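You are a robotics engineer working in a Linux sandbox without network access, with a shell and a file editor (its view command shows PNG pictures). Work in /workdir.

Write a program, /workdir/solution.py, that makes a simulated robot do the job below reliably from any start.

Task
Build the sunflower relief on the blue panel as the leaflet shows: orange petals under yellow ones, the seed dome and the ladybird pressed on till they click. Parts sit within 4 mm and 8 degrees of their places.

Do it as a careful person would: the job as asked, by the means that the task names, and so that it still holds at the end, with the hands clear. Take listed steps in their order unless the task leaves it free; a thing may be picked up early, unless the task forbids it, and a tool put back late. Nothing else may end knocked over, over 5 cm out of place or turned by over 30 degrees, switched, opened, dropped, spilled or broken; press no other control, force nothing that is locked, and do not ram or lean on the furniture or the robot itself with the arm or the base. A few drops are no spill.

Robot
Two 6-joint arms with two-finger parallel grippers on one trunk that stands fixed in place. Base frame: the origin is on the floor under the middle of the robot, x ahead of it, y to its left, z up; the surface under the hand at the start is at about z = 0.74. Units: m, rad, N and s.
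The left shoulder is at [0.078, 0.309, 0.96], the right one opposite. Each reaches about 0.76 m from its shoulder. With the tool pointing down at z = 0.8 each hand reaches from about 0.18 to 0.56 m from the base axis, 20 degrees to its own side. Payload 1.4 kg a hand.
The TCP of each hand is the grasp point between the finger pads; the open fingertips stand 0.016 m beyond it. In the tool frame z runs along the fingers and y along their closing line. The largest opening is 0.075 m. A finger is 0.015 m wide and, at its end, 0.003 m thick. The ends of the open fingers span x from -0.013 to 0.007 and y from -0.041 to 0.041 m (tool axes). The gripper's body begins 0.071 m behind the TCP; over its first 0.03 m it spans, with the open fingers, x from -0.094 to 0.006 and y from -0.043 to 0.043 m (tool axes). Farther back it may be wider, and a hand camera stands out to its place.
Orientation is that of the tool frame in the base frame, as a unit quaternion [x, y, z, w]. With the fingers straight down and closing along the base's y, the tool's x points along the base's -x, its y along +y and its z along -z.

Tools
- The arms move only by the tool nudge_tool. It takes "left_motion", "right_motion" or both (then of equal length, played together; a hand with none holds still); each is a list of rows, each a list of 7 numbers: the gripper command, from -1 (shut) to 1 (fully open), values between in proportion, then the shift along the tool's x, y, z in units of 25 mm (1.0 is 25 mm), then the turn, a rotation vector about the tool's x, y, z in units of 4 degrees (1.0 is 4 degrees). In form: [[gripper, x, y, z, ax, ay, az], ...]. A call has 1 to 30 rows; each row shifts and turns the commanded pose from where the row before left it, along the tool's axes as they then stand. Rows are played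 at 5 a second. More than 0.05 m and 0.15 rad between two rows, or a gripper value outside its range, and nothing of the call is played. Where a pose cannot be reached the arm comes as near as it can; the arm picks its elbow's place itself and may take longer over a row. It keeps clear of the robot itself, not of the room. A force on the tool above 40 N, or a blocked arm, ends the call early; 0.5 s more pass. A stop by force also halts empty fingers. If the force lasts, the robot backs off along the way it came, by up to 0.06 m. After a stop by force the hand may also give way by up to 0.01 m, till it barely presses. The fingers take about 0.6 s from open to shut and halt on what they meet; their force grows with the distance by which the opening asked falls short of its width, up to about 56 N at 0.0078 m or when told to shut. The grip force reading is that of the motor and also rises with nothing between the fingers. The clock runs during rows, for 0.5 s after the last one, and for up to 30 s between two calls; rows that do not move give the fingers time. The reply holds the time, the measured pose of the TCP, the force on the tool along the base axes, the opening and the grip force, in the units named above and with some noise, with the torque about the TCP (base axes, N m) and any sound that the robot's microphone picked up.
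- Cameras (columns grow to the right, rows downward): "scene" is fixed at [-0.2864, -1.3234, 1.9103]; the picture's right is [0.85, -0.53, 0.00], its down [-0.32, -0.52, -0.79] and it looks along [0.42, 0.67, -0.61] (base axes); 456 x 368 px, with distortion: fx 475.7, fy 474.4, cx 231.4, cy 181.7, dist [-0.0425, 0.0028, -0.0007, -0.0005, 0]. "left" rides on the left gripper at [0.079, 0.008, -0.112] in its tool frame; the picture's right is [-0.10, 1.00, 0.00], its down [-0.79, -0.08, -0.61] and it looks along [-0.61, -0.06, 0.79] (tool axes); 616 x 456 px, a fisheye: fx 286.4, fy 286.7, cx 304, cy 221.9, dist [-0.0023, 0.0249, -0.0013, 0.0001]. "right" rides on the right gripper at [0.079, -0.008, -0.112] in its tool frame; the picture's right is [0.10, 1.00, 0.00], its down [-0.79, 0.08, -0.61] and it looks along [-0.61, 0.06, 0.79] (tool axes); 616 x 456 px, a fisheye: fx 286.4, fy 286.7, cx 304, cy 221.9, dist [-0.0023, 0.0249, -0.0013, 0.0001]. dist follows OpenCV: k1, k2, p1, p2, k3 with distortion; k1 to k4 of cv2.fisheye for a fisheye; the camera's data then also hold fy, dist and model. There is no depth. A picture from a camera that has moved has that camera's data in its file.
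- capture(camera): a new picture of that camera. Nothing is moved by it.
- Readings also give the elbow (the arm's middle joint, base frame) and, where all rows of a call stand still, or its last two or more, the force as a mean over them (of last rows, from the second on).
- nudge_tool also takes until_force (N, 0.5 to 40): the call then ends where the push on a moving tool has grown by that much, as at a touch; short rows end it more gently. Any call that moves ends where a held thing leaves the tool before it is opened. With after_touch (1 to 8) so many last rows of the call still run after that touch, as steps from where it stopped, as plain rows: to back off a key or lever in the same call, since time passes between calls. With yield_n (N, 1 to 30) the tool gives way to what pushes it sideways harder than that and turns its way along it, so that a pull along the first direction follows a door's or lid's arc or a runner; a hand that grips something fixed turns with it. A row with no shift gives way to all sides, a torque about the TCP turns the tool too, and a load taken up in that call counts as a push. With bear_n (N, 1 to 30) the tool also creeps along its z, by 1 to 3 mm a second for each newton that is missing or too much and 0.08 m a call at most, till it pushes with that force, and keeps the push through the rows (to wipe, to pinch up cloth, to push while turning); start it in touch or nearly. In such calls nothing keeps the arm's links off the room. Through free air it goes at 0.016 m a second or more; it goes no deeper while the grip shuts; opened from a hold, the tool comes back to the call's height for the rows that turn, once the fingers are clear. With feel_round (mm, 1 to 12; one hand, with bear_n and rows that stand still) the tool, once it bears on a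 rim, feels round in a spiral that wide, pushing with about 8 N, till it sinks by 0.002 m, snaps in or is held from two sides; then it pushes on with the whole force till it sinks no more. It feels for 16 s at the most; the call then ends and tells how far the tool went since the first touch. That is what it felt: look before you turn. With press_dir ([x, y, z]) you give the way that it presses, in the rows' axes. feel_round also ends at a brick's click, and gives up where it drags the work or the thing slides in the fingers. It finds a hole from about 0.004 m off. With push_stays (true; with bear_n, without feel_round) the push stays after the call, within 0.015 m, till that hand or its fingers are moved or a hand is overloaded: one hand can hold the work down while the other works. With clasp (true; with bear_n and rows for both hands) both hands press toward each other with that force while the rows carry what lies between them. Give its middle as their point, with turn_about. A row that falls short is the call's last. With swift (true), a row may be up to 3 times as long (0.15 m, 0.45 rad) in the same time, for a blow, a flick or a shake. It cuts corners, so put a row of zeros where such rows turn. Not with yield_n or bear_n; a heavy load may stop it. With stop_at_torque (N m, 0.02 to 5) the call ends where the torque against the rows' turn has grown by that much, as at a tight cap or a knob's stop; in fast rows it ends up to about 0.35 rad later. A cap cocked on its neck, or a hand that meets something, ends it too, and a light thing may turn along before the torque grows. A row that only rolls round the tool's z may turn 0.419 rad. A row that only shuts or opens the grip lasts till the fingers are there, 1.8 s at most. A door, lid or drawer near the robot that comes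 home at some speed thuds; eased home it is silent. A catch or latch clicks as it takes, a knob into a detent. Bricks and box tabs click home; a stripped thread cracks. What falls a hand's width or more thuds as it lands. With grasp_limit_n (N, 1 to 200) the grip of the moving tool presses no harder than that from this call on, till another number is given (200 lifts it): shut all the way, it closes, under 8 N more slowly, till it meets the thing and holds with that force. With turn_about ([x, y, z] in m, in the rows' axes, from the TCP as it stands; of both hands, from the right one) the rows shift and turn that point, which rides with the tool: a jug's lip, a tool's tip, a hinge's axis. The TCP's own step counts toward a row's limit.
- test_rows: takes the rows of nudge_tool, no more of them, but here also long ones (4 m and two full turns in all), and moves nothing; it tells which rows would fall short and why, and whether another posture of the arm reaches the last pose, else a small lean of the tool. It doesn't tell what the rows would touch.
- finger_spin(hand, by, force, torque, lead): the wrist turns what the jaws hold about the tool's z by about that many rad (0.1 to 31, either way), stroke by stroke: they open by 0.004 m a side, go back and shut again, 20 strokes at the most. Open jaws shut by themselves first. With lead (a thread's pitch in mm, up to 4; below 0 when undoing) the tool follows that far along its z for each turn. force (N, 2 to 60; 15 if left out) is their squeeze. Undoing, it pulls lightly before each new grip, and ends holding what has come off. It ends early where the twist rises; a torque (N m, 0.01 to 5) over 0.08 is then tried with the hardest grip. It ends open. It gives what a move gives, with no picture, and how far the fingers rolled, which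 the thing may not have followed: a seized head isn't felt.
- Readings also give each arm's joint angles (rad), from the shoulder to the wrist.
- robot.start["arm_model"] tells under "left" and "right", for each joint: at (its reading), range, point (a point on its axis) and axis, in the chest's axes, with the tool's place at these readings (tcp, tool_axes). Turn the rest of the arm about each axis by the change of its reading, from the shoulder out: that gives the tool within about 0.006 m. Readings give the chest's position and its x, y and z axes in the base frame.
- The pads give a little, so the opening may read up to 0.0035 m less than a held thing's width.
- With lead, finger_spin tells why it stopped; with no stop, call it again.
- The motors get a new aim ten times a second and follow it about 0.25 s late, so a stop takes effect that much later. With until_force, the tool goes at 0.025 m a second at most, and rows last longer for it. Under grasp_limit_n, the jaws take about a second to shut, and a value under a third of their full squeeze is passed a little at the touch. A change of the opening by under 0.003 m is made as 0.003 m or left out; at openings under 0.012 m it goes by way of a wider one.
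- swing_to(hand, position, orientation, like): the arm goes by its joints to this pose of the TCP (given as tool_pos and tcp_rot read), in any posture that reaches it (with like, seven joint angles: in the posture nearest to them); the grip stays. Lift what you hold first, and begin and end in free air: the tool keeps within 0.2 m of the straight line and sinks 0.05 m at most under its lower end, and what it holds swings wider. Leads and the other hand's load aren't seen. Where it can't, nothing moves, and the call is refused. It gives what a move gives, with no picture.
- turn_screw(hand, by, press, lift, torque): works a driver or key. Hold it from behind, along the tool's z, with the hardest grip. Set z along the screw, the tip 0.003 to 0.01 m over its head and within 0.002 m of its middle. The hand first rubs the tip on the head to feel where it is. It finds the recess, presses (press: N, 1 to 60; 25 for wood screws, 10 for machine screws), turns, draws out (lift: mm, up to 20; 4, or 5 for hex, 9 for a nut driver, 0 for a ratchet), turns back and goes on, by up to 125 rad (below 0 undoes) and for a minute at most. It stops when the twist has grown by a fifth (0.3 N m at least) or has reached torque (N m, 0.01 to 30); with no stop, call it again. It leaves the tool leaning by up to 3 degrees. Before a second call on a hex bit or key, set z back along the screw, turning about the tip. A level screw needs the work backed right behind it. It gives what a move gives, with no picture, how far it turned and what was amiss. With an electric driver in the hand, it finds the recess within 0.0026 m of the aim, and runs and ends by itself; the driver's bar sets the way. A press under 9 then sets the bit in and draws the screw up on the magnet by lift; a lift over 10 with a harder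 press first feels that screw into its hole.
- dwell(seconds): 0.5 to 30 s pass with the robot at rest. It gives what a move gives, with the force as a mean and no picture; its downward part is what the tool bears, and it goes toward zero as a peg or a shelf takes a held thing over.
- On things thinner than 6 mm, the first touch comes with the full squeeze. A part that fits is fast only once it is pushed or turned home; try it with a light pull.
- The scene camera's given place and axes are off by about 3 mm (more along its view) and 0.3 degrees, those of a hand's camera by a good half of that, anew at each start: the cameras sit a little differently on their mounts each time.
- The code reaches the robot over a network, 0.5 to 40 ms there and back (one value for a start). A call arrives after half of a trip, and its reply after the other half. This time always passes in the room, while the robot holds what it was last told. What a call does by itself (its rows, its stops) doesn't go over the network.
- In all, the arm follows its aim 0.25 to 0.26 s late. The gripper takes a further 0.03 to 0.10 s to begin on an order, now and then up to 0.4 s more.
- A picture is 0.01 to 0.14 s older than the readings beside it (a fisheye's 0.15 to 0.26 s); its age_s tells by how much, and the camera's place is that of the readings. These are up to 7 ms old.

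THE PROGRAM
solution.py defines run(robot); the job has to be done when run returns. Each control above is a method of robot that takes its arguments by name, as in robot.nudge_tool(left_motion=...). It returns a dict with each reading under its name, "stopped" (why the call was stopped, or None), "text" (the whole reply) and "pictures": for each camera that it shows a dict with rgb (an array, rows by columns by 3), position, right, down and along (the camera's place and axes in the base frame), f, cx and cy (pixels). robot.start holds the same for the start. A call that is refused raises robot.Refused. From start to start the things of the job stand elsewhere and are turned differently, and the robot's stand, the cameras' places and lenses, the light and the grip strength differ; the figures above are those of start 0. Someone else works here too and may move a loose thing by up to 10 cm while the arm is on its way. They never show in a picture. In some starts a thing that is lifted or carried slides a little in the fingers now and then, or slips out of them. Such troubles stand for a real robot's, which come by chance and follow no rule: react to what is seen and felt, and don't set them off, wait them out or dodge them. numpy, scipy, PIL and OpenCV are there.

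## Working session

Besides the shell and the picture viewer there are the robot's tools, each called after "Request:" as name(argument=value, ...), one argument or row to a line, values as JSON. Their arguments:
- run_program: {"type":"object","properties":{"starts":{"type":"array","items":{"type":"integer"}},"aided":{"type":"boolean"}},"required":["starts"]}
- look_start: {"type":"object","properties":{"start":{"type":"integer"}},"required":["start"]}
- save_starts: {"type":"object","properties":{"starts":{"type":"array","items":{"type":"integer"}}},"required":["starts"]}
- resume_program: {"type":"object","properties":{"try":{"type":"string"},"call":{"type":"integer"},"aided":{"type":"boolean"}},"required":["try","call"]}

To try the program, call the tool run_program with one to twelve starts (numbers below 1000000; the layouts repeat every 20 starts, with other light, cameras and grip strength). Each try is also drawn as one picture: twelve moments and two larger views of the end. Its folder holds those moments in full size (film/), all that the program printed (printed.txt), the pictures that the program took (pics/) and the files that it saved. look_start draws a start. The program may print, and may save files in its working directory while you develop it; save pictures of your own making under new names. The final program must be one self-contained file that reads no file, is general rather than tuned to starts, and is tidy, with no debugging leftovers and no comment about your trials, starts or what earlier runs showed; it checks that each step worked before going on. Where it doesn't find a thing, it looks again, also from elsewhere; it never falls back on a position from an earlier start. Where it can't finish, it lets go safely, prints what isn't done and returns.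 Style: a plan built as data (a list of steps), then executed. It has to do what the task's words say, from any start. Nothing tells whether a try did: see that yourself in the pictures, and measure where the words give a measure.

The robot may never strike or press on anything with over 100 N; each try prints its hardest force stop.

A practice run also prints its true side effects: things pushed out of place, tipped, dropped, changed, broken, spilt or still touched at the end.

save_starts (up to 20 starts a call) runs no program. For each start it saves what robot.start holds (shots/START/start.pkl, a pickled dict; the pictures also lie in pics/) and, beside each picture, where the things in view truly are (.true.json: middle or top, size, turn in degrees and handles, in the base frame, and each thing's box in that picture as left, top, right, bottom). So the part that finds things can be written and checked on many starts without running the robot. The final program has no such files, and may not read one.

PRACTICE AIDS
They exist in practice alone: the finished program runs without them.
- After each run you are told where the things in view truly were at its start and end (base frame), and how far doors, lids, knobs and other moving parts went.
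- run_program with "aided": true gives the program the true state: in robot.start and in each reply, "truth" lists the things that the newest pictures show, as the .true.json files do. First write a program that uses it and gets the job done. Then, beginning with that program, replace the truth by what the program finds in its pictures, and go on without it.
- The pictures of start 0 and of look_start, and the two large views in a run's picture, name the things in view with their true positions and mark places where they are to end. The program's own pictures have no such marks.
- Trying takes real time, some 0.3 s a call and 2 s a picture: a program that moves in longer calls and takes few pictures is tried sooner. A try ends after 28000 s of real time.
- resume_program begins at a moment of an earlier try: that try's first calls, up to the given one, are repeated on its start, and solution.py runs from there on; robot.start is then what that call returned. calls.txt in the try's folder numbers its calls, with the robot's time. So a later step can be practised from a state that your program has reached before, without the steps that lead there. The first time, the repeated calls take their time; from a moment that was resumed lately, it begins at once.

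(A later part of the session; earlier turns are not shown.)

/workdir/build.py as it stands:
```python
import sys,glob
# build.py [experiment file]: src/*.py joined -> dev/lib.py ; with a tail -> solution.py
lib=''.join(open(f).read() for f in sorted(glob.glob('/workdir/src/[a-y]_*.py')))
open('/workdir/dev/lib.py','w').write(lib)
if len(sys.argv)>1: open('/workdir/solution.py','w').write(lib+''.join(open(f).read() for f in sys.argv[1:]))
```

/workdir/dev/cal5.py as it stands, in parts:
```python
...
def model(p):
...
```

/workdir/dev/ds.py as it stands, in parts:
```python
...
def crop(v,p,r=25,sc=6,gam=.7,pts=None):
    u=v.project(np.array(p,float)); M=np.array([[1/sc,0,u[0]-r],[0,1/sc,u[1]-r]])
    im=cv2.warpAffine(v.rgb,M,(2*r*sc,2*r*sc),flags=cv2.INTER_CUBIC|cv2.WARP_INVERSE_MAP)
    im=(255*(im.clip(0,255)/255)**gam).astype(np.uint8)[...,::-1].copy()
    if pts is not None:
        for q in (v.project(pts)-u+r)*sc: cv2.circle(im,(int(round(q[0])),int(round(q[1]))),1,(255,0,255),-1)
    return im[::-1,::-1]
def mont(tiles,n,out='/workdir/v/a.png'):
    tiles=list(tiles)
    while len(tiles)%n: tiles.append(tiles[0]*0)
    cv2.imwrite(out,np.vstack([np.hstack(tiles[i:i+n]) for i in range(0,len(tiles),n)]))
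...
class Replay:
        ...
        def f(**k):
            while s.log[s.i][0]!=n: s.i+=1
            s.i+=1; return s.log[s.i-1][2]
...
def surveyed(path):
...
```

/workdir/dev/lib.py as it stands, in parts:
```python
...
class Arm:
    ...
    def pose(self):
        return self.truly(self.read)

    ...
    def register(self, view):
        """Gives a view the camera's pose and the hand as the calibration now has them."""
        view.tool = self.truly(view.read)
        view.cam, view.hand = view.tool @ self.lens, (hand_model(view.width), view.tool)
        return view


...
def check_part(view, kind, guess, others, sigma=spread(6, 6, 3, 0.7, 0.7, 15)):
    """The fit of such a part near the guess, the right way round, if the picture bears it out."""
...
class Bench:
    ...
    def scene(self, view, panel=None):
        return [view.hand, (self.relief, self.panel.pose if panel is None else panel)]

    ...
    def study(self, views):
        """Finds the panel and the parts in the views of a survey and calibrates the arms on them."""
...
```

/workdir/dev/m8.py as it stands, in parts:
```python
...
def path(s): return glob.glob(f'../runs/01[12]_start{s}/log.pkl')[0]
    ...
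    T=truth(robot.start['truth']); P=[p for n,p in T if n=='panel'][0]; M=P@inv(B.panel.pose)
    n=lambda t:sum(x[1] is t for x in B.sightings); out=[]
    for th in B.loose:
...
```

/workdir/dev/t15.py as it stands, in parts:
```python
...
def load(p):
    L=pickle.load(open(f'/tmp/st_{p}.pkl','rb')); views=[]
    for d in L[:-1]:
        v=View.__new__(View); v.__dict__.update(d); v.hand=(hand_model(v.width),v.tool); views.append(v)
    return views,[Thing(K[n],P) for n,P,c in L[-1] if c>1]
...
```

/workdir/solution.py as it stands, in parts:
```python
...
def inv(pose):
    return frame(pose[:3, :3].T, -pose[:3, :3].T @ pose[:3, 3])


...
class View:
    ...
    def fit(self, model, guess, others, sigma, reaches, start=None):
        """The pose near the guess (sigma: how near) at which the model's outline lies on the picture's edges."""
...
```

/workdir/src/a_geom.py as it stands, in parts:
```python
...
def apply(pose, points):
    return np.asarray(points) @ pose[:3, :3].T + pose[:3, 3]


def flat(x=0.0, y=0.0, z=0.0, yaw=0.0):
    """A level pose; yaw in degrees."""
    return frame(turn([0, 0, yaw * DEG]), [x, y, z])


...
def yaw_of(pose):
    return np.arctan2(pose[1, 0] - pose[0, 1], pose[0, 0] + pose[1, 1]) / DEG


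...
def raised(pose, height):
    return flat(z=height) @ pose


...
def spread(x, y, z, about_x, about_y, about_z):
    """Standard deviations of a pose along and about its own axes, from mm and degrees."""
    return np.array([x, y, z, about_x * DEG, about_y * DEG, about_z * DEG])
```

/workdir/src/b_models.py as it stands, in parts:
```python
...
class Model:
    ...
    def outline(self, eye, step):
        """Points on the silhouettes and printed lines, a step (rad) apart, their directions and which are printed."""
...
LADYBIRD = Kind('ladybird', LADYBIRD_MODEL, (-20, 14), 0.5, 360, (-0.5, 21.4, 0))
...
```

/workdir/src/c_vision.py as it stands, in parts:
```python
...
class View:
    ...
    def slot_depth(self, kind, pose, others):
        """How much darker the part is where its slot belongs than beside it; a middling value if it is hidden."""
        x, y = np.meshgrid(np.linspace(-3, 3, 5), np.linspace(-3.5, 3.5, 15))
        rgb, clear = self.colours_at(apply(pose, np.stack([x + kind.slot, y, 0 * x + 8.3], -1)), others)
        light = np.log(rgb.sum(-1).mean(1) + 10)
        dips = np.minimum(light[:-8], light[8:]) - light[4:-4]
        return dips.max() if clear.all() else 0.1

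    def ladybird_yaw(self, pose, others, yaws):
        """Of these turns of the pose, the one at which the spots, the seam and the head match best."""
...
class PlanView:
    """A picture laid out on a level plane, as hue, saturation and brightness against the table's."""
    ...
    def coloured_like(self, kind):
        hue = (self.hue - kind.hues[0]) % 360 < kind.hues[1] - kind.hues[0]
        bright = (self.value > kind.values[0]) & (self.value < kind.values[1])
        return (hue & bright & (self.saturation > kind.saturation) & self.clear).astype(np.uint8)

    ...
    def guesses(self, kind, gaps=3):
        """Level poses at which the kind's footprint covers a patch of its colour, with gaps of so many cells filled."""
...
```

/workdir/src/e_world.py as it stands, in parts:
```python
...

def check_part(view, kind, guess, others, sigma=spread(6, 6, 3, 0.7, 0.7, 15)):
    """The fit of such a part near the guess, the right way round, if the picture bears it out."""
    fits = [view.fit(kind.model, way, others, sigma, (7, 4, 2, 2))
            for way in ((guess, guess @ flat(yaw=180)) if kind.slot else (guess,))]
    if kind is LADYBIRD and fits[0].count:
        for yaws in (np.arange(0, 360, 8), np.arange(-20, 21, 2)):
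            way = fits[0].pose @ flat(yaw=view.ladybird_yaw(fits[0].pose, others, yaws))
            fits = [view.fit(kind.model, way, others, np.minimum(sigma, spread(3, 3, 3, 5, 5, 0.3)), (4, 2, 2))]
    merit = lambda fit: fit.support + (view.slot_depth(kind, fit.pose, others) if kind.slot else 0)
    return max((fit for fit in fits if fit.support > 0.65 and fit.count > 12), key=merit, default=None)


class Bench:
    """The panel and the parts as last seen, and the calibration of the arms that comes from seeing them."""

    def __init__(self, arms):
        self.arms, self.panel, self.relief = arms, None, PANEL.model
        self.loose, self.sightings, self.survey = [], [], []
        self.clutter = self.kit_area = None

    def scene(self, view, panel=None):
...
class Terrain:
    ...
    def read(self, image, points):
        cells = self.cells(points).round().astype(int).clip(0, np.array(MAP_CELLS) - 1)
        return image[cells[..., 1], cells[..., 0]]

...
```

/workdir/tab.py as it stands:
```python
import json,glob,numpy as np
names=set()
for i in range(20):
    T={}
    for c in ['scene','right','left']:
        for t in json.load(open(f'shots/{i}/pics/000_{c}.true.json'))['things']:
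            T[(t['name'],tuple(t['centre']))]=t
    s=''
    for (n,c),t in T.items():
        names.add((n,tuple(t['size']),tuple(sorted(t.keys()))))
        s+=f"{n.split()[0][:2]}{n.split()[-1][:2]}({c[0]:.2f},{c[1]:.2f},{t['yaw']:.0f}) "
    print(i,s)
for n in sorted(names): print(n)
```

View /workdir/start0/pics/000_scene.png

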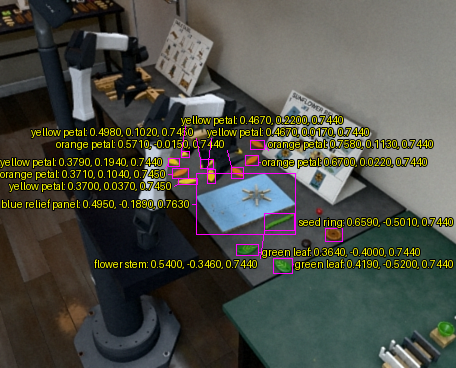

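```bash
cd /workdir && ls runs | tr '\n' ' '; ls runs/010_start16 runs/012_start10; cat runs/010_start16/printed.txt | head -70; python - <<'E'
import pickle,sys
st,log=pickle.load(open('/workdir/runs/012_start10/log.pkl','rb'))
for t in st['truth']: print({k:(v if not isinstance(v,list) else [round(x,3) if isinstance(x,float) else x for x in v]) for k,v in t.items()})
print({k:v for k,v in log[0][2].items() if k not in('truth','pictures')})
E
```

```text
002_start1 003_start6 004_start6 005_start16 005_start5 005_start6 005_start8 006_start5 007_start5 008_start12 008_start3 008_start4 008_start7 009_start16 009_start19 010_start13 010_start16 010_start19 011_start0 011_start1 011_start2 011_start3 011_start4 011_start5 011_start6 011_start7 011_start8 011_start9 012_start10 012_start11 012_start12 012_start13 012_start14 012_start15 012_start16 012_start17 012_start18 012_start19 runs/010_start16:
calls.txt
film
film.png
log.pkl
pics
printed.txt
solution.py

runs/012_start10:
calls.txt
film
film.png
log.pkl
pics
printed.txt
solution.py
stem 0.39 180 0 0
 pre [ 1.9 -0.3  3.1  0.1  2.1 -0.2] 0.96 None
 down [0.1 0.  0. ] [-0.1 -0.3 -0.3] [-0.2 -0.1  1.9]
 held 11.8 11.8 [-0.  -0.4  0.7 -0.2  2.5 -0.3] 0.9 138
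  high   [-2.1  1.4 28.5] [ 0.1 -1.  -0.4] hand [ 0.1  0.  -0.3 -0.1 -0.3 -0.1] 0.89 0.91 [0.1 0.  1.1] 34
  low    [-0.2  1.4 11.4] [-0.1  0.3  0.1] hand [ 0.2 -0.   0.5  0.   0.7 -0. ] 0.90 0.94 [-0.2 -0.6  2.6] 36
  low    [0.1 0.5 9.9] [ 0.  -0.3  0.2] hand [ 0.2  0.1 -0.6  0.2 -0.6 -0.1] 0.89 0.93 [-0.2  0.3  1.2] 38
  touch  [-0.3 -0.3  3.8] [ 0.2  0.9 -0. ] hand [-0.   0.  -0.1  0.2  1.  -0.2] 0.85 0.94 [-1.1  0.5  3.4] 40
  home   [-0.4 -0.2  2.6] [ 0.3  1.7 -0. ] hand [-0.2  0.   0.1  0.2  0.7  0. ] 0.86 0.94 [0.9 0.2 6.9] 42
{}
  left [-1.4 -0.   3.5  0.3  2.6  0.1] 1.0
seed ring 0.38 60 0 0
 pre [ 0.1 -4.4  4.8 -0.2 -0.1  0.4] 0.93 None
 down [ 0.1 -0.7  0.3] [ 2.4 -2.3  9.4] [-0.1  0.1  4. ]
 held 0.0 0.0 [0. 0. 0. 0. 0. 0.] 0.0 0
  high   [ 2.1  0.3 33.1] [ 0.2 -0.1 -0.1] hand [ 0. -0.  0.  0.  0.  0.] 0.00 0.97 [0. 0. 1.] 55
  low    [ 0.5  0.1 20.9] [ 0.1  0.3 -0.1] hand [0. 0. 0. 0. 0. 0.] 0.00 0.98 [ 0.  -0.1  1. ] 57
  touch  [-0.2  0.1 19.5] [-0.   0.2 -0.1] hand [ 0. -0.  0.  0.  0.  0.] 0.00 0.98 [-0.  -0.6  5.5] 59
  wiggle [-0.3  0.1 19.5] [-0.1 -0.2 -0. ] hand [ 0. -0.  0.  0.  0.  0.] 0.00 0.97 [-1.8 -0.8  5. ] 61
  wiggle [-0.2  0.1 19.5] [-0.4 -0.   0.1] hand [0. 0. 0. 0. 0. 0.] 0.00 0.98 [-2.6 -0.8  5. ] 63
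  home   [-0.2  0.1 19.5] [-0.4 -0.1  0.1] hand [ 0. -0. -0.  0.  0.  0.] 0.00 0.98 [ 0.  -1.1 14.1] 65
{}
  left [0. 0. 0. 0. 0. 0.] 0.0
seed dome 0.39 330 0 0
not seen
ladybird 0.39 0 0 0
 pre [ 2.5 -1.1  2.4  0.   0.  -4. ] 0.71 None
 down [ 0.1  0.1 -0.1] [-0.2  0.   4.3] [ 0.6 -0.2  3.5]
 held 20.1 20.1 [-1.1 -0.3  0.3  0.3 -2.3 -1.8] 0.84 37
  high   [ 1.2  1.6 25.4] [ 0.3 -0.1 -0.5] hand [ 0.2  0.1 -0.8  0.1  0.   0.1] 0.89 0.85 [ 0.2 -0.1  1.2] 79
  low    [0.1 1.2 9.6] [0.1 0.6 0.2] hand [ 0.4  0.  -0.8 -0.1  0.5  0.4] 0.91 0.85 [-1.1 -0.3  1.4] 81
  low    [ 1.4  0.7 10.4] [-0.1  0.   0.8] hand [ 0.1 -0.  -0.3  0.1  0.1  0.6] 0.90 0.86 [-0.3 -0.3  0.9] 83
  low    [-0.4  0.4 10. ] [0.  0.  0.7] hand [ 0.1  0.  -0.2  0.1  0.1  0.3] 0.95 0.86 [-0.2  0.3  1.3] 85
  touch  [-0.3 -0.5  2.2] [0.  0.3 0. ] hand [ 0.1  0.1 -0.3  0.1  0.3 -0.4] 0.95 0.87 [0.2 0.4 0.9] 87
  home   [-0.2 -0.4  1.2] [ 0.1  0.7 -0.3] hand [ 0.   0.1  0.   0.1  0.4 -0.3] 0.95 0.86 [-0.8  0.   7.2] 89
{}
  push   [-0.3 -0.4  1. ] [ 0.1  0.9 -0.4] hand [-0.1  0.   0.   0.1  0.3  0. ] 0.95 0.86 [-0.2 -0.8 13.4] 91
  push   [-0.2 -0.2  0. ] [ 0.2  1.4 -0.1] hand [-0.  -0.  -0.1  0.1  0.5  0.2] 0.98 0.85 [-0.9 -0.8 18.3] 93
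{'heard': 'snap'}
  left [ 0.4 -0.  -1.2  0.6  0.6  0.1] 0.87
drag yellow petal [563.1  20.9]
not seen
drag yellow petal [665.5   8.2]
touch [3.2 3.7 5.7] [-3.4 -1.9  2.2] [ 0.6  1.3  0.8 -0.1 -0.1 -1.5]
pulled [-59.2 -30.6  -4.7] [ 3.   1.6 -1.5]
{'name': 'blue relief panel', 'centre': [0.356, -0.229, 0.763], 'size': [0.22, 0.31, 0.046], 'yaw': -87.0, 'tilt': 0, 'foot_top_z': [0.74, 0.786]}
{'name': 'orange petal', 'centre': [0.214, 0.153, 0.744], 'size': [0.08, 0.031, 0.009], 'yaw': 17.0, 'tilt': 0, 'foot_top_z': [0.74, 0.749]}
{'name': 'orange petal', 'centre': [0.323, -0.049, 0.744], 'size': [0.08, 0.031, 0.009], 'yaw': -164.0, 'tilt': 0, 'foot_top_z': [0.74, 0.749]}
{'name': 'orange petal', 'centre': [0.325, 0.237, 0.744], 'size': [0.08, 0.031, 0.009], 'yaw': -96.0, 'tilt': 0, 'foot_top_z': [0.74, 0.749]}
{'name': 'orange petal', 'centre': [0.249, 0.079, 0.745], 'size': [0.08, 0.031, 0.009], 'yaw': -12.0, 'tilt': 0, 'foot_top_z': [0.74, 0.749]}
{'name': 'orange petal', 'centre': [0.627, 0.074, 0.744], 'size': [0.08, 0.031, 0.009], 'yaw': -67.0, 'tilt': 0, 'foot_top_z': [0.74, 0.749]}
{'name': 'orange petal', 'centre': [0.498, 0.112, 0.744], 'size': [0.08, 0.031, 0.009], 'yaw': -171.0, 'tilt': 0, 'foot_top_z': [0.74, 0.749]}
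{'name': 'yellow petal', 'centre': [0.223, -0.014, 0.744], 'size': [0.08, 0.031, 0.009], 'yaw': 51.0, 'tilt': 0, 'foot_top_z': [0.74, 0.749]}
{'name': 'yellow petal', 'centre': [0.366, 0.014, 0.744], 'size': [0.08, 0.031, 0.009], 'yaw': 177.0, 'tilt': 0, 'foot_top_z': [0.74, 0.749]}
{'name': 'yellow petal', 'centre': [0.425, -0.072, 0.744], 'size': [0.08, 0.031, 0.009], 'yaw': 170.0, 'tilt': 0, 'foot_top_z': [0.74, 0.749]}
{'name': 'yellow petal', 'centre': [0.375, 0.09, 0.744], 'size': [0.08, 0.031, 0.009], 'yaw': -127.0, 'tilt': 0, 'foot_top_z': [0.74, 0.749]}
{'name': 'yellow petal', 'centre': [0.528, 0.2, 0.744], 'size': [0.08, 0.031, 0.009], 'yaw': -35.0, 'tilt': 0, 'foot_top_z': [0.74, 0.749]}
{'name': 'yellow petal', 'centre': [0.477, 0.025, 0.744], 'size': [0.08, 0.031, 0.009], 'yaw': -18.0, 'tilt': 0, 'foot_top_z': [0.74, 0.749]}
{'name': 'green leaf', 'centre': [0.245, -0.422, 0.744], 'size': [0.073, 0.042, 0.009], 'yaw': -54.0, 'tilt': 0, 'foot_top_z': [0.74, 0.749]}
{'name': 'green leaf', 'centre': [0.215, -0.546, 0.744], 'size': [0.073, 0.042, 0.009], 'yaw': 175.0, 'tilt': 0, 'foot_top_z': [0.74, 0.749]}
{'name': 'flower stem', 'centre': [0.292, -0.574, 0.744], 'size': [0.019, 0.132, 0.008], 'yaw': 168.0, 'tilt': 0, 'foot_top_z': [0.74, 0.749]}
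{'stopped': None, 'text': "time: 3.6\nleft_tool_pos: [0.2999, 0.3924, 0.9516]\nleft_tcp_rot: [-0.001, 1.0, 0.007, -0.007]\nleft_ft_force: [0.2, -0.1, 0.0]\nleft_mean force: [0.04, -0.1, 0.12]\nleft_torque: [0.0, -0.01, 0.04]\nleft_width: 0.0749\nleft_grasp_force: 0.1\nleft_joint angles: [-0.304, 0.115, 0.0, 1.819, 1.216, 1.59, -0.302]\nleft_elbow: [0.108, 0.315, 1.222]\nright_tool_pos: [0.2082, -0.5119, 0.8912]\nright_tcp_rot: [0.38, 0.923, 0.055, 0.038]\nright_ft_force: [0.0, 1.4, 0.4]\nright_mean force: [-0.2, 0.66, 1.14]\nright_torque: [-0.01, 0.0, -0.01]\nright_width: 0.0749\nright_grasp_force: 0.2\nright_joint angles: [-1.007, 0.175, 0.0, 1.997, 0.974, 1.438, -0.227]\nright_elbow: [0.0952, -0.356, 1.2199]\nright joints allow a turn about the tool's z of: [2.443, -1.92]\nchest position: [-0.0, -0.0, 0.9599]\nchest axes: [[1.0, 0.0, 0.0], [0.0, 1.0, 0.0], [0.0, 0.0, 1.0]]", 'time': 3.6, 'left_tool_pos': [0.2999, 0.3924, 0.9516], 'left_tcp_rot': [-0.001, 1.0, 0.007, -0.007], 'left_ft_force': [0.2, -0.1, 0.0], 'left_mean force': [0.04, -0.1, 0.12], 'left_torque': [0.0, -0.01, 0.04], 'left_width': 0.0749, 'left_grasp_force': 0.1, 'left_joint angles': [-0.304, 0.115, 0.0, 1.819, 1.216, 1.59, -0.302], 'left_elbow': [0.108, 0.315, 1.222], 'right_tool_pos': [0.2082, -0.5119, 0.8912], 'right_tcp_rot': [0.38, 0.923, 0.055, 0.038], 'right_ft_force': [0.0, 1.4, 0.4], 'right_mean force': [-0.2, 0.66, 1.14], 'right_torque': [-0.01, 0.0, -0.01], 'right_width': 0.0749, 'right_grasp_force': 0.2, 'right_joint angles': [-1.007, 0.175, 0.0, 1.997, 0.974, 1.438, -0.227], 'right_elbow': [0.0952, -0.356, 1.2199], "right joints allow a turn about the tool's z of": [2.443, -1.92], 'chest position': [-0.0, -0.0, 0.9599], 'chest axes': [[1.0, 0.0, 0.0], [0.0, 1.0, 0.0], [0.0, 0.0, 1.0]]}
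```

```bash
cd /workdir/dev && cat > m9.py <<'E'
from m8 import *
s=int(sys.argv[1]); robot,arms,B,views=surveyed(path(s))
mont([cv2.resize((255*(v.rgb.clip(0,255)/255)**.7).astype(np.uint8)[::-1,::-1,::-1],None,fx=.6,fy=.6,interpolation=cv2.INTER_AREA) for v in views],4)
E
python m9.py 11; cd ..; python tab.py | head -60
```

```text
0 blpa(0.49,-0.19,-93) orpe(0.57,-0.01,-85) orpe(0.68,0.23,-175) orpe(0.56,0.21,-59) orpe(0.37,0.10,8) orpe(0.67,0.02,17) orpe(0.76,0.11,-81) yepe(0.37,0.04,159) yepe(0.38,0.19,105) yepe(0.47,0.02,-119) yepe(0.50,0.10,17) yepe(0.47,0.22,-159) grle(0.36,-0.40,-18) grle(0.42,-0.52,102) flst(0.54,-0.35,-86) seri(0.66,-0.50,119) 
1 blpa(0.41,-0.18,-89) orpe(0.33,-0.03,-22) orpe(0.44,0.05,-173) orpe(0.46,0.16,-179) orpe(0.29,0.12,13) orpe(0.66,0.08,-13) orpe(0.58,0.00,-21) yepe(0.27,0.05,169) yepe(0.32,0.19,167) yepe(0.48,-0.01,-180) yepe(0.40,0.10,-1) yepe(0.49,0.23,23) yepe(0.60,0.25,22) grle(0.31,-0.43,1) grle(0.55,-0.36,-125) flst(0.34,-0.33,85) 
2 blpa(0.47,-0.12,-91) orpe(0.33,0.02,6) orpe(0.48,0.17,-88) orpe(0.54,0.17,92) orpe(0.72,0.15,135) orpe(0.60,0.09,-169) orpe(0.34,0.30,-20) yepe(0.32,0.08,177) yepe(0.32,0.21,-166) yepe(0.43,0.06,-10) yepe(0.37,0.15,4) yepe(0.53,0.03,0) yepe(0.54,0.28,24) grle(0.37,-0.32,-14) grle(0.31,-0.41,178) flst(0.58,-0.42,93) 
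3 blpa(0.41,-0.09,-91) orpe(0.34,0.07,-8) orpe(0.31,0.28,-79) orpe(0.41,0.32,167) orpe(0.28,0.21,2) orpe(0.60,0.35,147) orpe(0.51,0.17,149) yepe(0.28,0.14,-160) yepe(0.27,0.36,-1) yepe(0.38,0.14,-22) yepe(0.39,0.23,-8) yepe(0.48,0.08,-3) yepe(0.56,0.26,164) grle(0.29,-0.35,56) grle(0.52,-0.26,-150) flst(0.35,-0.23,98) 
4 blpa(0.51,-0.28,-90) orpe(0.73,-0.05,-121) orpe(0.48,0.11,-101) orpe(0.37,0.02,-98) orpe(0.36,-0.12,-172) orpe(0.61,-0.06,-180) orpe(0.59,0.11,57) yepe(0.47,-0.07,-178) yepe(0.36,0.13,-2) yepe(0.47,-0.12,-5) yepe(0.62,0.02,177) yepe(0.57,-0.13,6) yepe(0.74,0.13,125) grle(0.38,-0.51,27) grle(0.43,-0.59,163) flst(0.48,-0.42,-85) 
5 blpa(0.39,-0.23,-91) orpe(0.25,-0.04,-112) orpe(0.56,0.19,151) orpe(0.25,0.20,159) orpe(0.26,0.04,-2) orpe(0.46,-0.01,177) orpe(0.41,0.10,-173) yepe(0.36,0.04,5) yepe(0.24,0.12,13) yepe(0.35,-0.06,110) yepe(0.43,0.17,167) yepe(0.44,-0.09,1) yepe(0.57,0.06,-61) grle(0.28,-0.46,-14) grle(0.30,-0.53,178) flst(0.27,-0.38,-96) 
6 blpa(0.36,-0.17,-88) orpe(0.23,-0.01,2) orpe(0.37,0.04,-173) orpe(0.33,0.21,89) orpe(0.24,0.14,152) orpe(0.55,0.12,92) orpe(0.47,0.12,-3) yepe(0.26,0.06,-179) yepe(0.23,0.26,-2) yepe(0.37,-0.02,2) yepe(0.36,0.11,-141) yepe(0.49,0.00,-26) yepe(0.41,0.21,-155) grle(0.22,-0.41,55) grle(0.60,-0.41,-80) flst(0.25,-0.33,-88) 
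7 blpa(0.41,-0.12,-90) orpe(0.26,0.03,-2) orpe(0.43,0.10,-163) orpe(0.37,0.33,96) orpe(0.27,0.17,-41) orpe(0.67,0.14,167) orpe(0.52,0.28,100) yepe(0.32,0.08,176) yepe(0.26,0.27,59) yepe(0.42,0.03,-9) yepe(0.50,0.18,20) yepe(0.53,0.10,173) yepe(0.62,0.25,-115) grle(0.27,-0.38,-5) grle(0.57,-0.39,101) flst(0.30,-0.29,-87) 
8 blpa(0.36,-0.12,-91) orpe(0.22,0.03,2) orpe(0.59,0.11,168) orpe(0.26,0.28,-21) orpe(0.23,0.20,11) orpe(0.46,0.11,-3) orpe(0.63,0.19,-161) yepe(0.21,0.13,170) yepe(0.31,0.14,-83) yepe(0.35,0.03,-1) yepe(0.42,0.28,-157) yepe(0.53,0.03,3) yepe(0.50,0.20,-163) grle(0.50,-0.37,92) grle(0.33,-0.45,-18) flst(0.27,-0.32,153) 
9 blpa(0.43,-0.13,-89) orpe(0.27,0.02,-15) orpe(0.28,0.17,167) orpe(0.42,0.28,-26) orpe(0.38,0.21,-169) orpe(0.54,0.08,-176) orpe(0.68,0.16,88) yepe(0.27,0.09,4) yepe(0.28,0.27,-132) yepe(0.41,0.07,-30) yepe(0.48,0.15,177) yepe(0.51,0.03,10) yepe(0.54,0.22,155) grle(0.32,-0.34,-177) grle(0.44,-0.42,-62) flst(0.29,-0.28,-88) 
10 blpa(0.36,-0.23,-87) orpe(0.21,0.15,17) orpe(0.32,-0.05,-164) orpe(0.33,0.24,-96) orpe(0.25,0.08,-12) orpe(0.63,0.07,-67) orpe(0.50,0.11,-171) yepe(0.22,-0.01,51) yepe(0.37,0.01,177) yepe(0.42,-0.07,170) yepe(0.38,0.09,-127) yepe(0.53,0.20,-35) yepe(0.48,0.03,-18) grle(0.24,-0.42,-54) grle(0.21,-0.55,175) flst(0.29,-0.57,168) 
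11 blpa(0.46,-0.12,-90) orpe(0.32,0.04,-4) orpe(0.44,0.11,177) orpe(0.45,0.22,-171) orpe(0.33,0.17,2) orpe(0.60,0.09,152) orpe(0.59,0.16,0) yepe(0.30,0.11,174) yepe(0.41,0.29,161) yepe(0.45,0.04,-24) yepe(0.45,0.16,0) yepe(0.56,0.03,2) yepe(0.67,0.25,106) grle(0.42,-0.36,9) grle(0.48,-0.44,-167) flst(0.44,-0.28,-79) 
12 blpa(0.39,-0.22,-89) orpe(0.28,-0.06,4) orpe(0.40,-0.01,-172) orpe(0.37,0.16,75) orpe(0.27,0.09,-15) orpe(0.51,-0.01,162) orpe(0.51,0.06,-3) yepe(0.26,0.02,160) yepe(0.28,0.17,-110) yepe(0.39,-0.08,-5) yepe(0.38,0.06,-153) yepe(0.53,-0.07,-5) yepe(0.55,0.15,60) grle(0.37,-0.55,139) grle(0.26,-0.49,-86) flst(0.35,-0.37,-94) 
13 blpa(0.35,-0.23,-90) orpe(0.46,0.03,73) orpe(0.38,-0.01,176) orpe(0.35,0.17,134) orpe(0.27,0.04,-164) orpe(0.58,0.05,177) orpe(0.21,0.11,2) yepe(0.23,-0.04,9) yepe(0.22,0.19,-169) yepe(0.36,-0.06,-6) yepe(0.56,0.21,-25) yepe(0.47,-0.07,1) yepe(0.48,0.12,173) grle(0.21,-0.49,1) grle(0.41,-0.49,3) flst(0.28,-0.40,76) 
14 blpa(0.40,-0.27,-89) orpe(0.32,-0.11,11) orpe(0.39,-0.05,-169) orpe(0.40,0.13,-178) orpe(0.28,0.13,41) orpe(0.40,0.03,27) orpe(0.49,-0.04,5) yepe(0.28,-0.06,178) yepe(0.26,0.02,78) yepe(0.59,-0.09,87) yepe(0.67,0.14,28) yepe(0.51,-0.11,6) yepe(0.49,0.04,-82) grle(0.40,-0.51,-5) grle(0.27,-0.57,-162) flst(0.31,-0.42,-100) 
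15 blpa(0.42,-0.08,-88) orpe(0.26,0.07,-2) orpe(0.41,0.16,179) orpe(0.45,0.29,98) orpe(0.28,0.23,9) orpe(0.58,0.15,169) orpe(0.52,0.21,-4) yepe(0.32,0.13,-178) yepe(0.29,0.31,129) yepe(0.40,0.08,-3) yepe(0.39,0.21,2) yepe(0.53,0.09,-11) yepe(0.63,0.25,15) grle(0.42,-0.24,177) grle(0.29,-0.33,-71) flst(0.23,-0.30,-177) 
16 blpa(0.33,-0.23,-90) orpe(0.27,-0.07,1) orpe(0.41,0.01,-162) orpe(0.31,0.12,168) orpe(0.23,0.06,8) orpe(0.51,-0.08,-5) orpe(0.41,0.13,73) yepe(0.29,-0.02,179) yepe(0.32,0.18,173) yepe(0.57,0.04,-52) yepe(0.21,0.18,-50) yepe(0.38,-0.09,3) yepe(0.67,0.02,-170) grle(0.19,-0.48,-77) grle(0.29,-0.57,-166) flst(0.41,-0.40,-95) 
17 blpa(0.48,-0.17,-90) orpe(0.39,-0.01,-3) orpe(0.50,0.03,179) orpe(0.43,0.24,-3) orpe(0.59,0.11,-173) orpe(0.61,0.05,175) orpe(0.73,0.12,73) yepe(0.38,0.04,178) yepe(0.35,0.16,-92) yepe(0.50,-0.02,-3) yepe(0.47,0.13,-122) yepe(0.64,-0.01,1) yepe(0.58,0.19,-150) grle(0.48,-0.46,-16) grle(0.35,-0.48,-177) flst(0.62,-0.37,-6) 
18 blpa(0.40,-0.18,-89) orpe(0.27,-0.03,2) orpe(0.41,0.04,-175) orpe(0.52,0.14,-134) orpe(0.27,0.12,-19) orpe(0.51,0.03,174) orpe(0.32,0.24,3) yepe(0.27,0.03,-169) yepe(0.30,0.18,-171) yepe(0.41,-0.02,171) yepe(0.40,0.15,113) yepe(0.51,-0.02,0) yepe(0.42,0.24,4) grle(0.34,-0.42,3) grle(0.25,-0.47,-176) flst(0.32,-0.35,91) 
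19 blpa(0.36,-0.24,-90) orpe(0.23,-0.08,2) orpe(0.34,-0.07,165) orpe(0.34,0.15,24) orpe(0.23,0.07,-4) orpe(0.52,-0.08,-92) orpe(0.50,0.05,-3) yepe(0.35,0.01,-172) yepe(0.21,0.02,-174) yepe(0.45,-0.05,-114) yepe(0.36,0.08,-18) yepe(0.60,0.15,112) yepe(0.46,0.15,165) grle(0.30,-0.53,177) grle(0.21,-0.52,-55) flst(0.27,-0.39,94) 
('blue relief panel', (0.22, 0.31, 0.046), ('box', 'centre', 'foot_top_z', 'name', 'size', 'tilt', 'yaw'))
('flower stem', (0.019, 0.132, 0.008), ('box', 'centre', 'foot_top_z', 'name', 'size', 'tilt', 'yaw'))
('flower stem', (0.019, 0.132, 0.008), ('centre', 'foot_top_z', 'name', 'size', 'tilt', 'yaw'))
('green leaf', (0.073, 0.042, 0.009), ('box', 'centre', 'foot_top_z', 'name', 'size', 'tilt', 'yaw'))
('green leaf', (0.073, 0.042, 0.009), ('centre', 'foot_top_z', 'name', 'size', 'tilt', 'yaw'))
('orange petal', (0.08, 0.031, 0.009), ('box', 'centre', 'foot_top_z', 'name', 'size', 'tilt', 'yaw'))
('orange petal', (0.08, 0.031, 0.009), ('centre', 'foot_top_z', 'name', 'size', 'tilt', 'yaw'))
('seed ring', (0.058, 0.058, 0.008), ('box', 'centre', 'foot_top_z', 'name', 'size', 'tilt', 'yaw'))
('yellow petal', (0.08, 0.031, 0.009), ('box', 'centre', 'foot_top_z', 'name', 'size', 'tilt', 'yaw'))
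('yellow petal', (0.08, 0.031, 0.009), ('centre', 'foot_top_z', 'name', 'size', 'tilt', 'yaw'))
```

View /workdir/v/a.png

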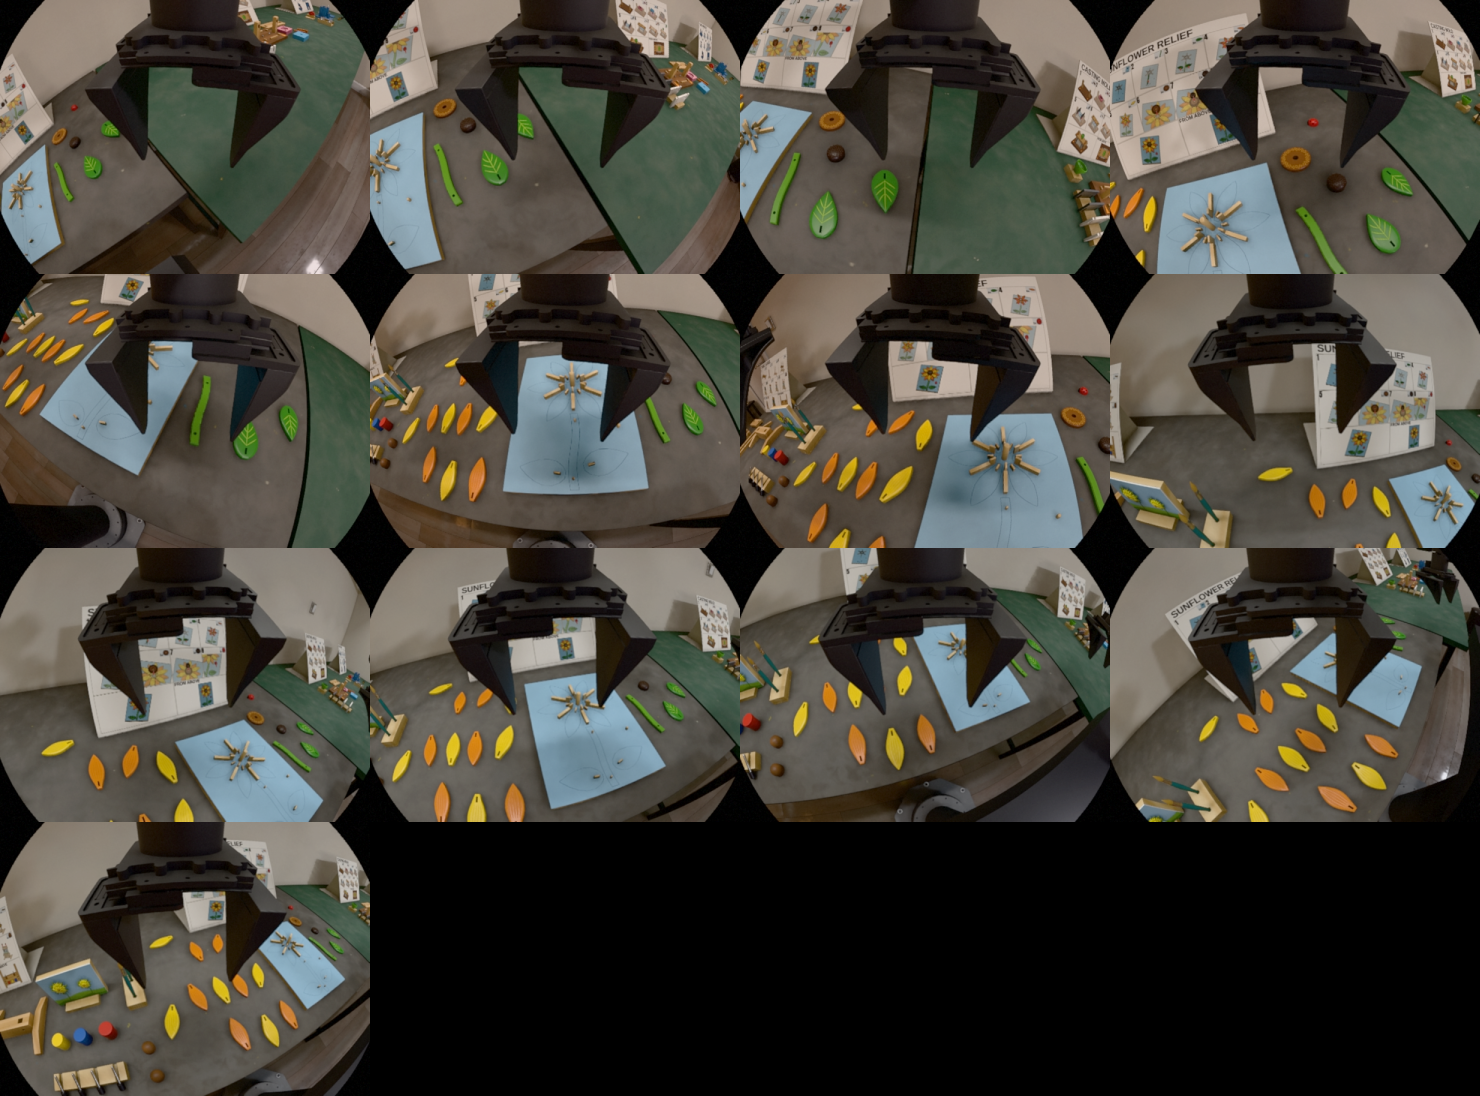

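```bash
cd /workdir/dev && sed -i 's/x\[1\] is t/x.thing is t/' m8.py && cat > m10.py <<'E'
from m8 import *
tiles=[]
for s in map(int,sys.argv[1:]):
    robot,arms,B,views=surveyed(path(s)); B.study(views)
    for i,v in enumerate(views[:7]):
        v.arm.register(v); o=B.scene(v); pl=PlanView(v,o,745,2.0)
        for g in pl.guesses(LADYBIRD):
            g=raised(g,740); f=v.fit(LADYBIRD.model,g,o,spread(6,6,3,.7,.7,15),(7,4,2,2)); c=check_part(v,LADYBIRD,g,o)
            f2=v.fit(Model(LADYBIRD.model.solids[:1]),g,o,spread(6,6,3,.7,.7,1),(7,4,2,2))
            print(s,i,g[:2,3],yaw_of(g).round(),'first',round(f.support,2),f.count,'shell',round(f2.support,2),f2.count,'final',c and (round(c.support,2),c.count,round(yaw_of(c.pose))),'dist',np.linalg.norm(g[:3,3]-v.cam[:3,3]).round())
            P=(c or f).pose
            tiles.append(crop(v,g[:3,3]+[0,0,6],r=16,sc=6,pts=apply(P,LADYBIRD.model.outline(apply(inv(P),v.cam[:3,3]),.008)[0])))
mont(tiles,7)
E
python m10.py 4 11 0
```

```text
4 5 [473.22 292.81] 21.0 first 0.5 7 shell 0.47 7 final None dist 524.0
4 5 [479.22 302.81] 147.0 first 0.47 7 shell 0.44 7 final None dist 534.0
4 5 [497.22 326.81] 21.0 first 0.0 0 shell 0.0 0 final None dist 560.0
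4 5 [481.22 314.81] -23.0 first 0.0 0 shell 0.4 6 final None dist 545.0
4 6 [473.82 297.83] 21.0 first 0.5 8 shell 0.33 6 final None dist 462.0
4 6 [501.82 367.83] -23.0 first 0.43 6 shell 0.0 0 final None dist 527.0
4 6 [479.82 307.83] 147.0 first 0.53 8 shell 0.44 8 final None dist 472.0
4 6 [505.82 355.83] -107.0 first 0.0 0 shell 0.4 6 final None dist 519.0
4 6 [479.82 319.83] -23.0 first 0.35 6 shell 0.0 0 final None dist 482.0
4 6 [489.82 361.83] 63.0 first 0.4 6 shell 0.0 0 final None dist 519.0
11 3 [ 685.92 -383.04] 147.0 first 0.47 9 shell 0.79 15 final None dist 421.0
11 3 [ 675.92 -377.04] -86.0 first 0.94 16 shell 0.85 17 final None dist 412.0
11 6 [ 688.88 -386.09] 105.0 first 0.65 11 shell 0.88 14 final None dist 520.0
11 6 [ 676.88 -378.09] -65.0 first 0.94 15 shell 0.94 15 final None dist 508.0
0 3 [ 691.34 -381.95] 147.0 first 0.67 12 shell 0.84 16 final (0.86, 19, 100) dist 424.0
0 6 [ 691.46 -380.61] 147.0 first 0.57 8 shell 0.8 12 final (0.94, 15, 90) dist 519.0
```

View /workdir/v/a.png

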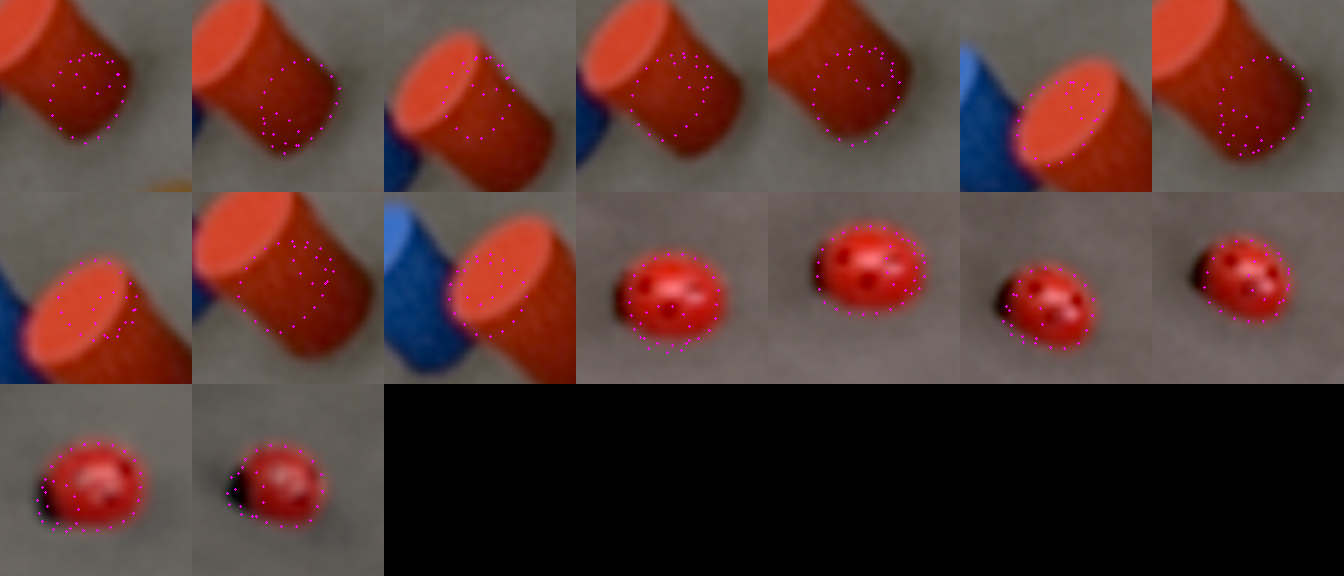

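```bash
cd /workdir/dev && cat > m11.py <<'E'
from m8 import *
tiles=[]
for s,p in ((4,(630,-419)),(11,(679,-379))):
    robot,arms,B,views=surveyed(path(s)); B.study(views)
    for i,v in enumerate(views[:7]):
        v.arm.register(v); o=B.scene(v); pl=PlanView(v,o,745,2.0); g=flat(*p,740)
        c=((np.array(p)-pl.corner)/2).astype(int); m=pl.coloured_like(LADYBIRD)
        if (c<20).any() or (c>430).any(): continue
        w=np.s_[c[1]-12:c[1]+12,c[0]-12:c[0]+12]
        print(s,i,m[w].sum(),pl.clear[w].mean())
        f=v.fit(LADYBIRD.model,g,o,spread(6,6,3,.7,.7,15),(7,4,2,2))
        if f.count:
            for yaws in (np.arange(0,360,8),np.arange(-20,21,2)):
                way=f.pose@flat(yaw=v.ladybird_yaw(f.pose,o,yaws)); f=v.fit(LADYBIRD.model,way,o,spread(3,3,3,.7,.7,.3),(4,2,2)); print('   ',round(yaw_of(way)),round(f.support,2),f.count)
        P=f.pose
        tiles.append(crop(v,g[:3,3]+[0,0,6],r=24,sc=4,pts=apply(P,LADYBIRD.model.outline(apply(inv(P),v.cam[:3,3]),.008)[0])))
mont(tiles,7)
E
python m11.py
```

```text
4 1 0 0.0
4 2 8 0.16666666666666666
4 3 10 0.22569444444444445
4 4 0 0.0
4 5 0 0.0
4 6 0 0.0
11 2 0 0.0
11 3 228 1.0
    148 0.53 10
    146 0.53 10
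11 4 0 0.0
11 6 259 1.0
    90 0.62 10
    92 0.62 10
```

View /workdir/v/a.png

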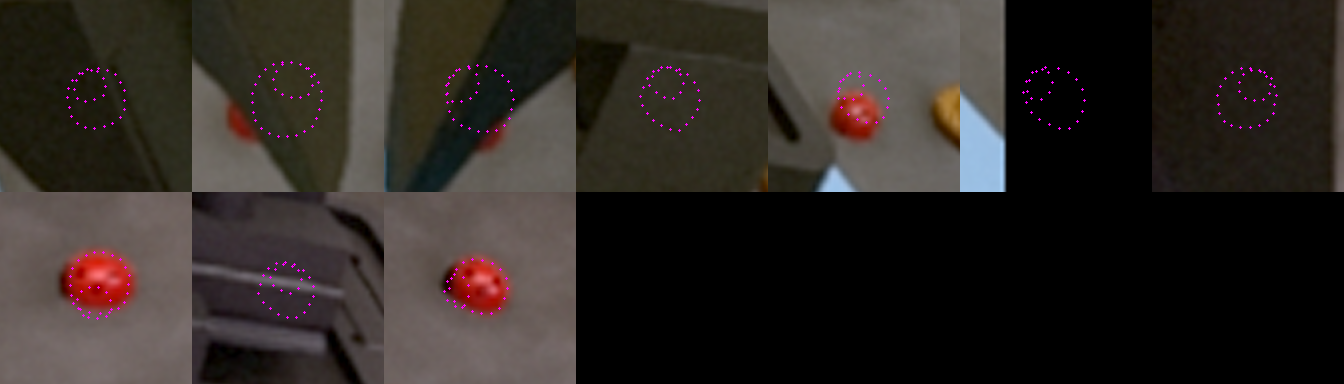

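```bash
cd /workdir && python - <<'E'
import re
p='src/e_world.py'; s=open(p).read()
a=s.index('def check_part'); b=s.index('class Bench')
s=s[:a]+'''def check_part(view, kind, guess, others, sigma=spread(6, 6, 3, 0.7, 0.7, 15)):
    """The fit of such a part near the guess, the right way round, if the picture bears it out."""
    fits = [view.fit(kind.model, way, others, sigma, (7, 4, 2, 2))
            for way in ((guess, guess @ flat(yaw=180)) if kind.symmetry == 360 else (guess,))]
    merit = lambda fit: fit.support + (view.slot_depth(kind, fit.pose, others) if kind.slot else 0)
    best = max((fit for fit in fits if fit.support > 0.65 and fit.count > 12), key=merit, default=None)
    return by_pattern(view, best, others, np.arange(0, 360, 8)) if best and kind is LADYBIRD else best


def by_pattern(view, fit, others, yaws):
    """A fit of the ladybird, with its turn taken from its markings."""
    for yaws in (yaws, np.arange(-20, 21, 2)):
        way = fit.pose @ flat(yaw=view.ladybird_yaw(fit.pose, others, yaws))
        again = view.fit(LADYBIRD.model, way, others, spread(3, 3, 2, 0.7, 0.7, 0.3), (4, 2, 2))
        fit = again if again.count else fit
    return fit


'''+s[b:]
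open(p,'w').write(s)
E
python build.py; cd dev; python m8.py 11 0 13; cd ..; for s in 13 16 19; do grep -A2 '^drag' runs/010_start$s/printed.txt; python - <<E
import pickle,numpy as np
st,log=pickle.load(open('/workdir/runs/010_start$s/log.pkl','rb'))
last=None
for i,(n,k,r) in enumerate(log):
    if n=='capture' and i>len(log)-32:
        T=[(t['name'][:3],np.round(np.array(t['centre'])*1e3).astype(int).tolist(),t['yaw']) for t in r['truth'] if 'petal' in t['name'] and np.hypot(t['centre'][0]-r['right_tool_pos'][0],t['centre'][1]-r['right_tool_pos'][1])<.06]
        print(i,np.round(np.array(r['right_tool_pos'])*1e3),T)
E
done
```

```text
11 9s 13 [-14. -10.] [-7, 1] ['seed ring@589,-305x8', 'seed dome@509,-351x10', 'ladybird@682,-381x2', 'yellow petal@605,581x1'] MISS []
0 8s 13 [-8.  1.] [-8, 0] ['yellow petal@644,132x5', 'seed dome@542,-487x4', 'yellow petal*@456,223x1 yaw0', 'ladybird@690,-379x2', 'yellow petal@652,535x1', 'seed dome@350,313x1', 'seed dome@407,314x1'] MISS []
13 8s 12 [-3. -2.] [-6, 3] ['seed ring@511,-509x5', 'seed dome@282,-483x3', 'ladybird@402,-377x5'] MISS []
drag yellow petal [483.6 115.3]
touch [1.7 4.  1.8] [-3.1 -2.9  2.4] [ 0.8  1.1  0.9  0.3 -0.  -0. ]
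pulled [-41.3 -38.5  -0. ] [2.7 2.9 0.5]
drag orange petal [580.7  50. ]
touch [1.4 1.8 0.2] [-2.4 -1.4  2.1] [ 0.7  1.1  1.3 -0.3 -0.1 -1.5]
pulled [-56.7 -39.6  -9.8] [ 3.   1.7 -1.7]
drag yellow petal [563.1  20.9]
not seen
drag yellow petal [665.5   8.2]
touch [3.2 3.7 5.7] [-3.4 -1.9  2.2] [ 0.6  1.3  0.8 -0.1 -0.1 -1.5]
pulled [-59.2 -30.6  -4.7] [ 3.   1.6 -1.5]
drag orange petal [494.9  52. ]
touch [1.6 3.2 2.3] [-2.1 -1.2  2. ] [ 0.7  1.   1.1  0.2 -0.   0. ]
pulled [-47.7 -38.1  -0.4] [2.4 2.6 0.7]
drag yellow petal [456.9 156. ]
not seenTraceback (most recent call last):
  File "<stdin>", line 6, in <module>
KeyError: 'right_tool_pos'
Traceback (most recent call last):
  File "<stdin>", line 6, in <module>
KeyError: 'right_tool_pos'
Traceback (most recent call last):
  File "<stdin>", line 6, in <module>
KeyError: 'right_tool_pos'
```

```bash
cd /workdir; for s in 13 16 19; do python - <<E
import pickle,numpy as np
st,log=pickle.load(open('/workdir/runs/010_start$s/log.pkl','rb'))
for i,(n,k,r) in enumerate(log):
    if 'right_tool_pos' in r: p=r['right_tool_pos']
    if n=='capture' and i>len(log)-26:
        T=[(t['name'][:3],np.round(np.array(t['centre'])*1e3).astype(int).tolist(),t['yaw']) for t in r.get('truth',[]) if 'petal' in t['name'] and np.hypot(t['centre'][0]-p[0],t['centre'][1]-p[1])<.075]
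        print($s,i,np.round(np.array(p)*1e3),T)
E
done
```

```text
13 93 [ 305. -299.  768.] []
13 95 [ 305. -299.  767.] []
13 97 [ 303. -299.  764.] []
13 99 [ 304. -299.  771.] []
13 103 [ 303. -299.  810.] []
13 105 [477. 120. 786.] [('yel', [483, 116, 745], 173.0)]
13 107 [482. 123. 770.] [('yel', [486, 119, 744], 173.0)]
13 109 [439.  79. 770.] [('ora', [462, 30, 745], 72.0), ('yel', [448, 80, 744], 175.0)]
13 112 [565.  55. 784.] [('ora', [579, 52, 744], 177.0)]
13 114 [572.  51. 767.] [('ora', [581, 53, 744], 177.0)]
13 116 [514.   8. 758.] [('ora', [462, 30, 744], 72.0)]
16 90 [ 287. -309.  767.] []
16 92 [ 287. -309.  766.] []
16 96 [ 286. -309.  815.] []
16 98 [564.  47. 802.] [('yel', [570, 35, 744], -52.0)]
16 101 [651.  29. 798.] [('yel', [673, 24, 744], -170.0)]
16 103 [662.  34. 776.] [('yel', [675, 25, 744], -170.0)]
16 105 [600.  -2. 768.] [('yel', [569, 34, 745], -52.0), ('yel', [666, 20, 745], -169.0)]
16 109 [ 577. -282.  807.] []
16 111 [ 608. -281.  850.] []
16 113 [ 600. -281.  806.] []
19 81 [ 407. -240.  798.] []
19 83 [ 407. -240.  797.] []
19 85 [ 407. -240.  796.] []
19 87 [ 407. -240.  796.] []
19 89 [ 407. -240.  794.] []
19 93 [ 407. -240.  839.] []
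19 95 [ 517. -482.  779.] []
19 97 [494.  57. 790.] [('ora', [501, 52, 745], -3.0)]
19 99 [500.  59. 770.] [('ora', [504, 54, 744], -4.0)]
19 101 [451.  18. 769.] [('ora', [466, 21, 744], -2.0), ('yel', [445, -53, 744], -114.0)]
19 104 [447. 150. 788.] [('yel', [463, 154, 745], 165.0)]
```

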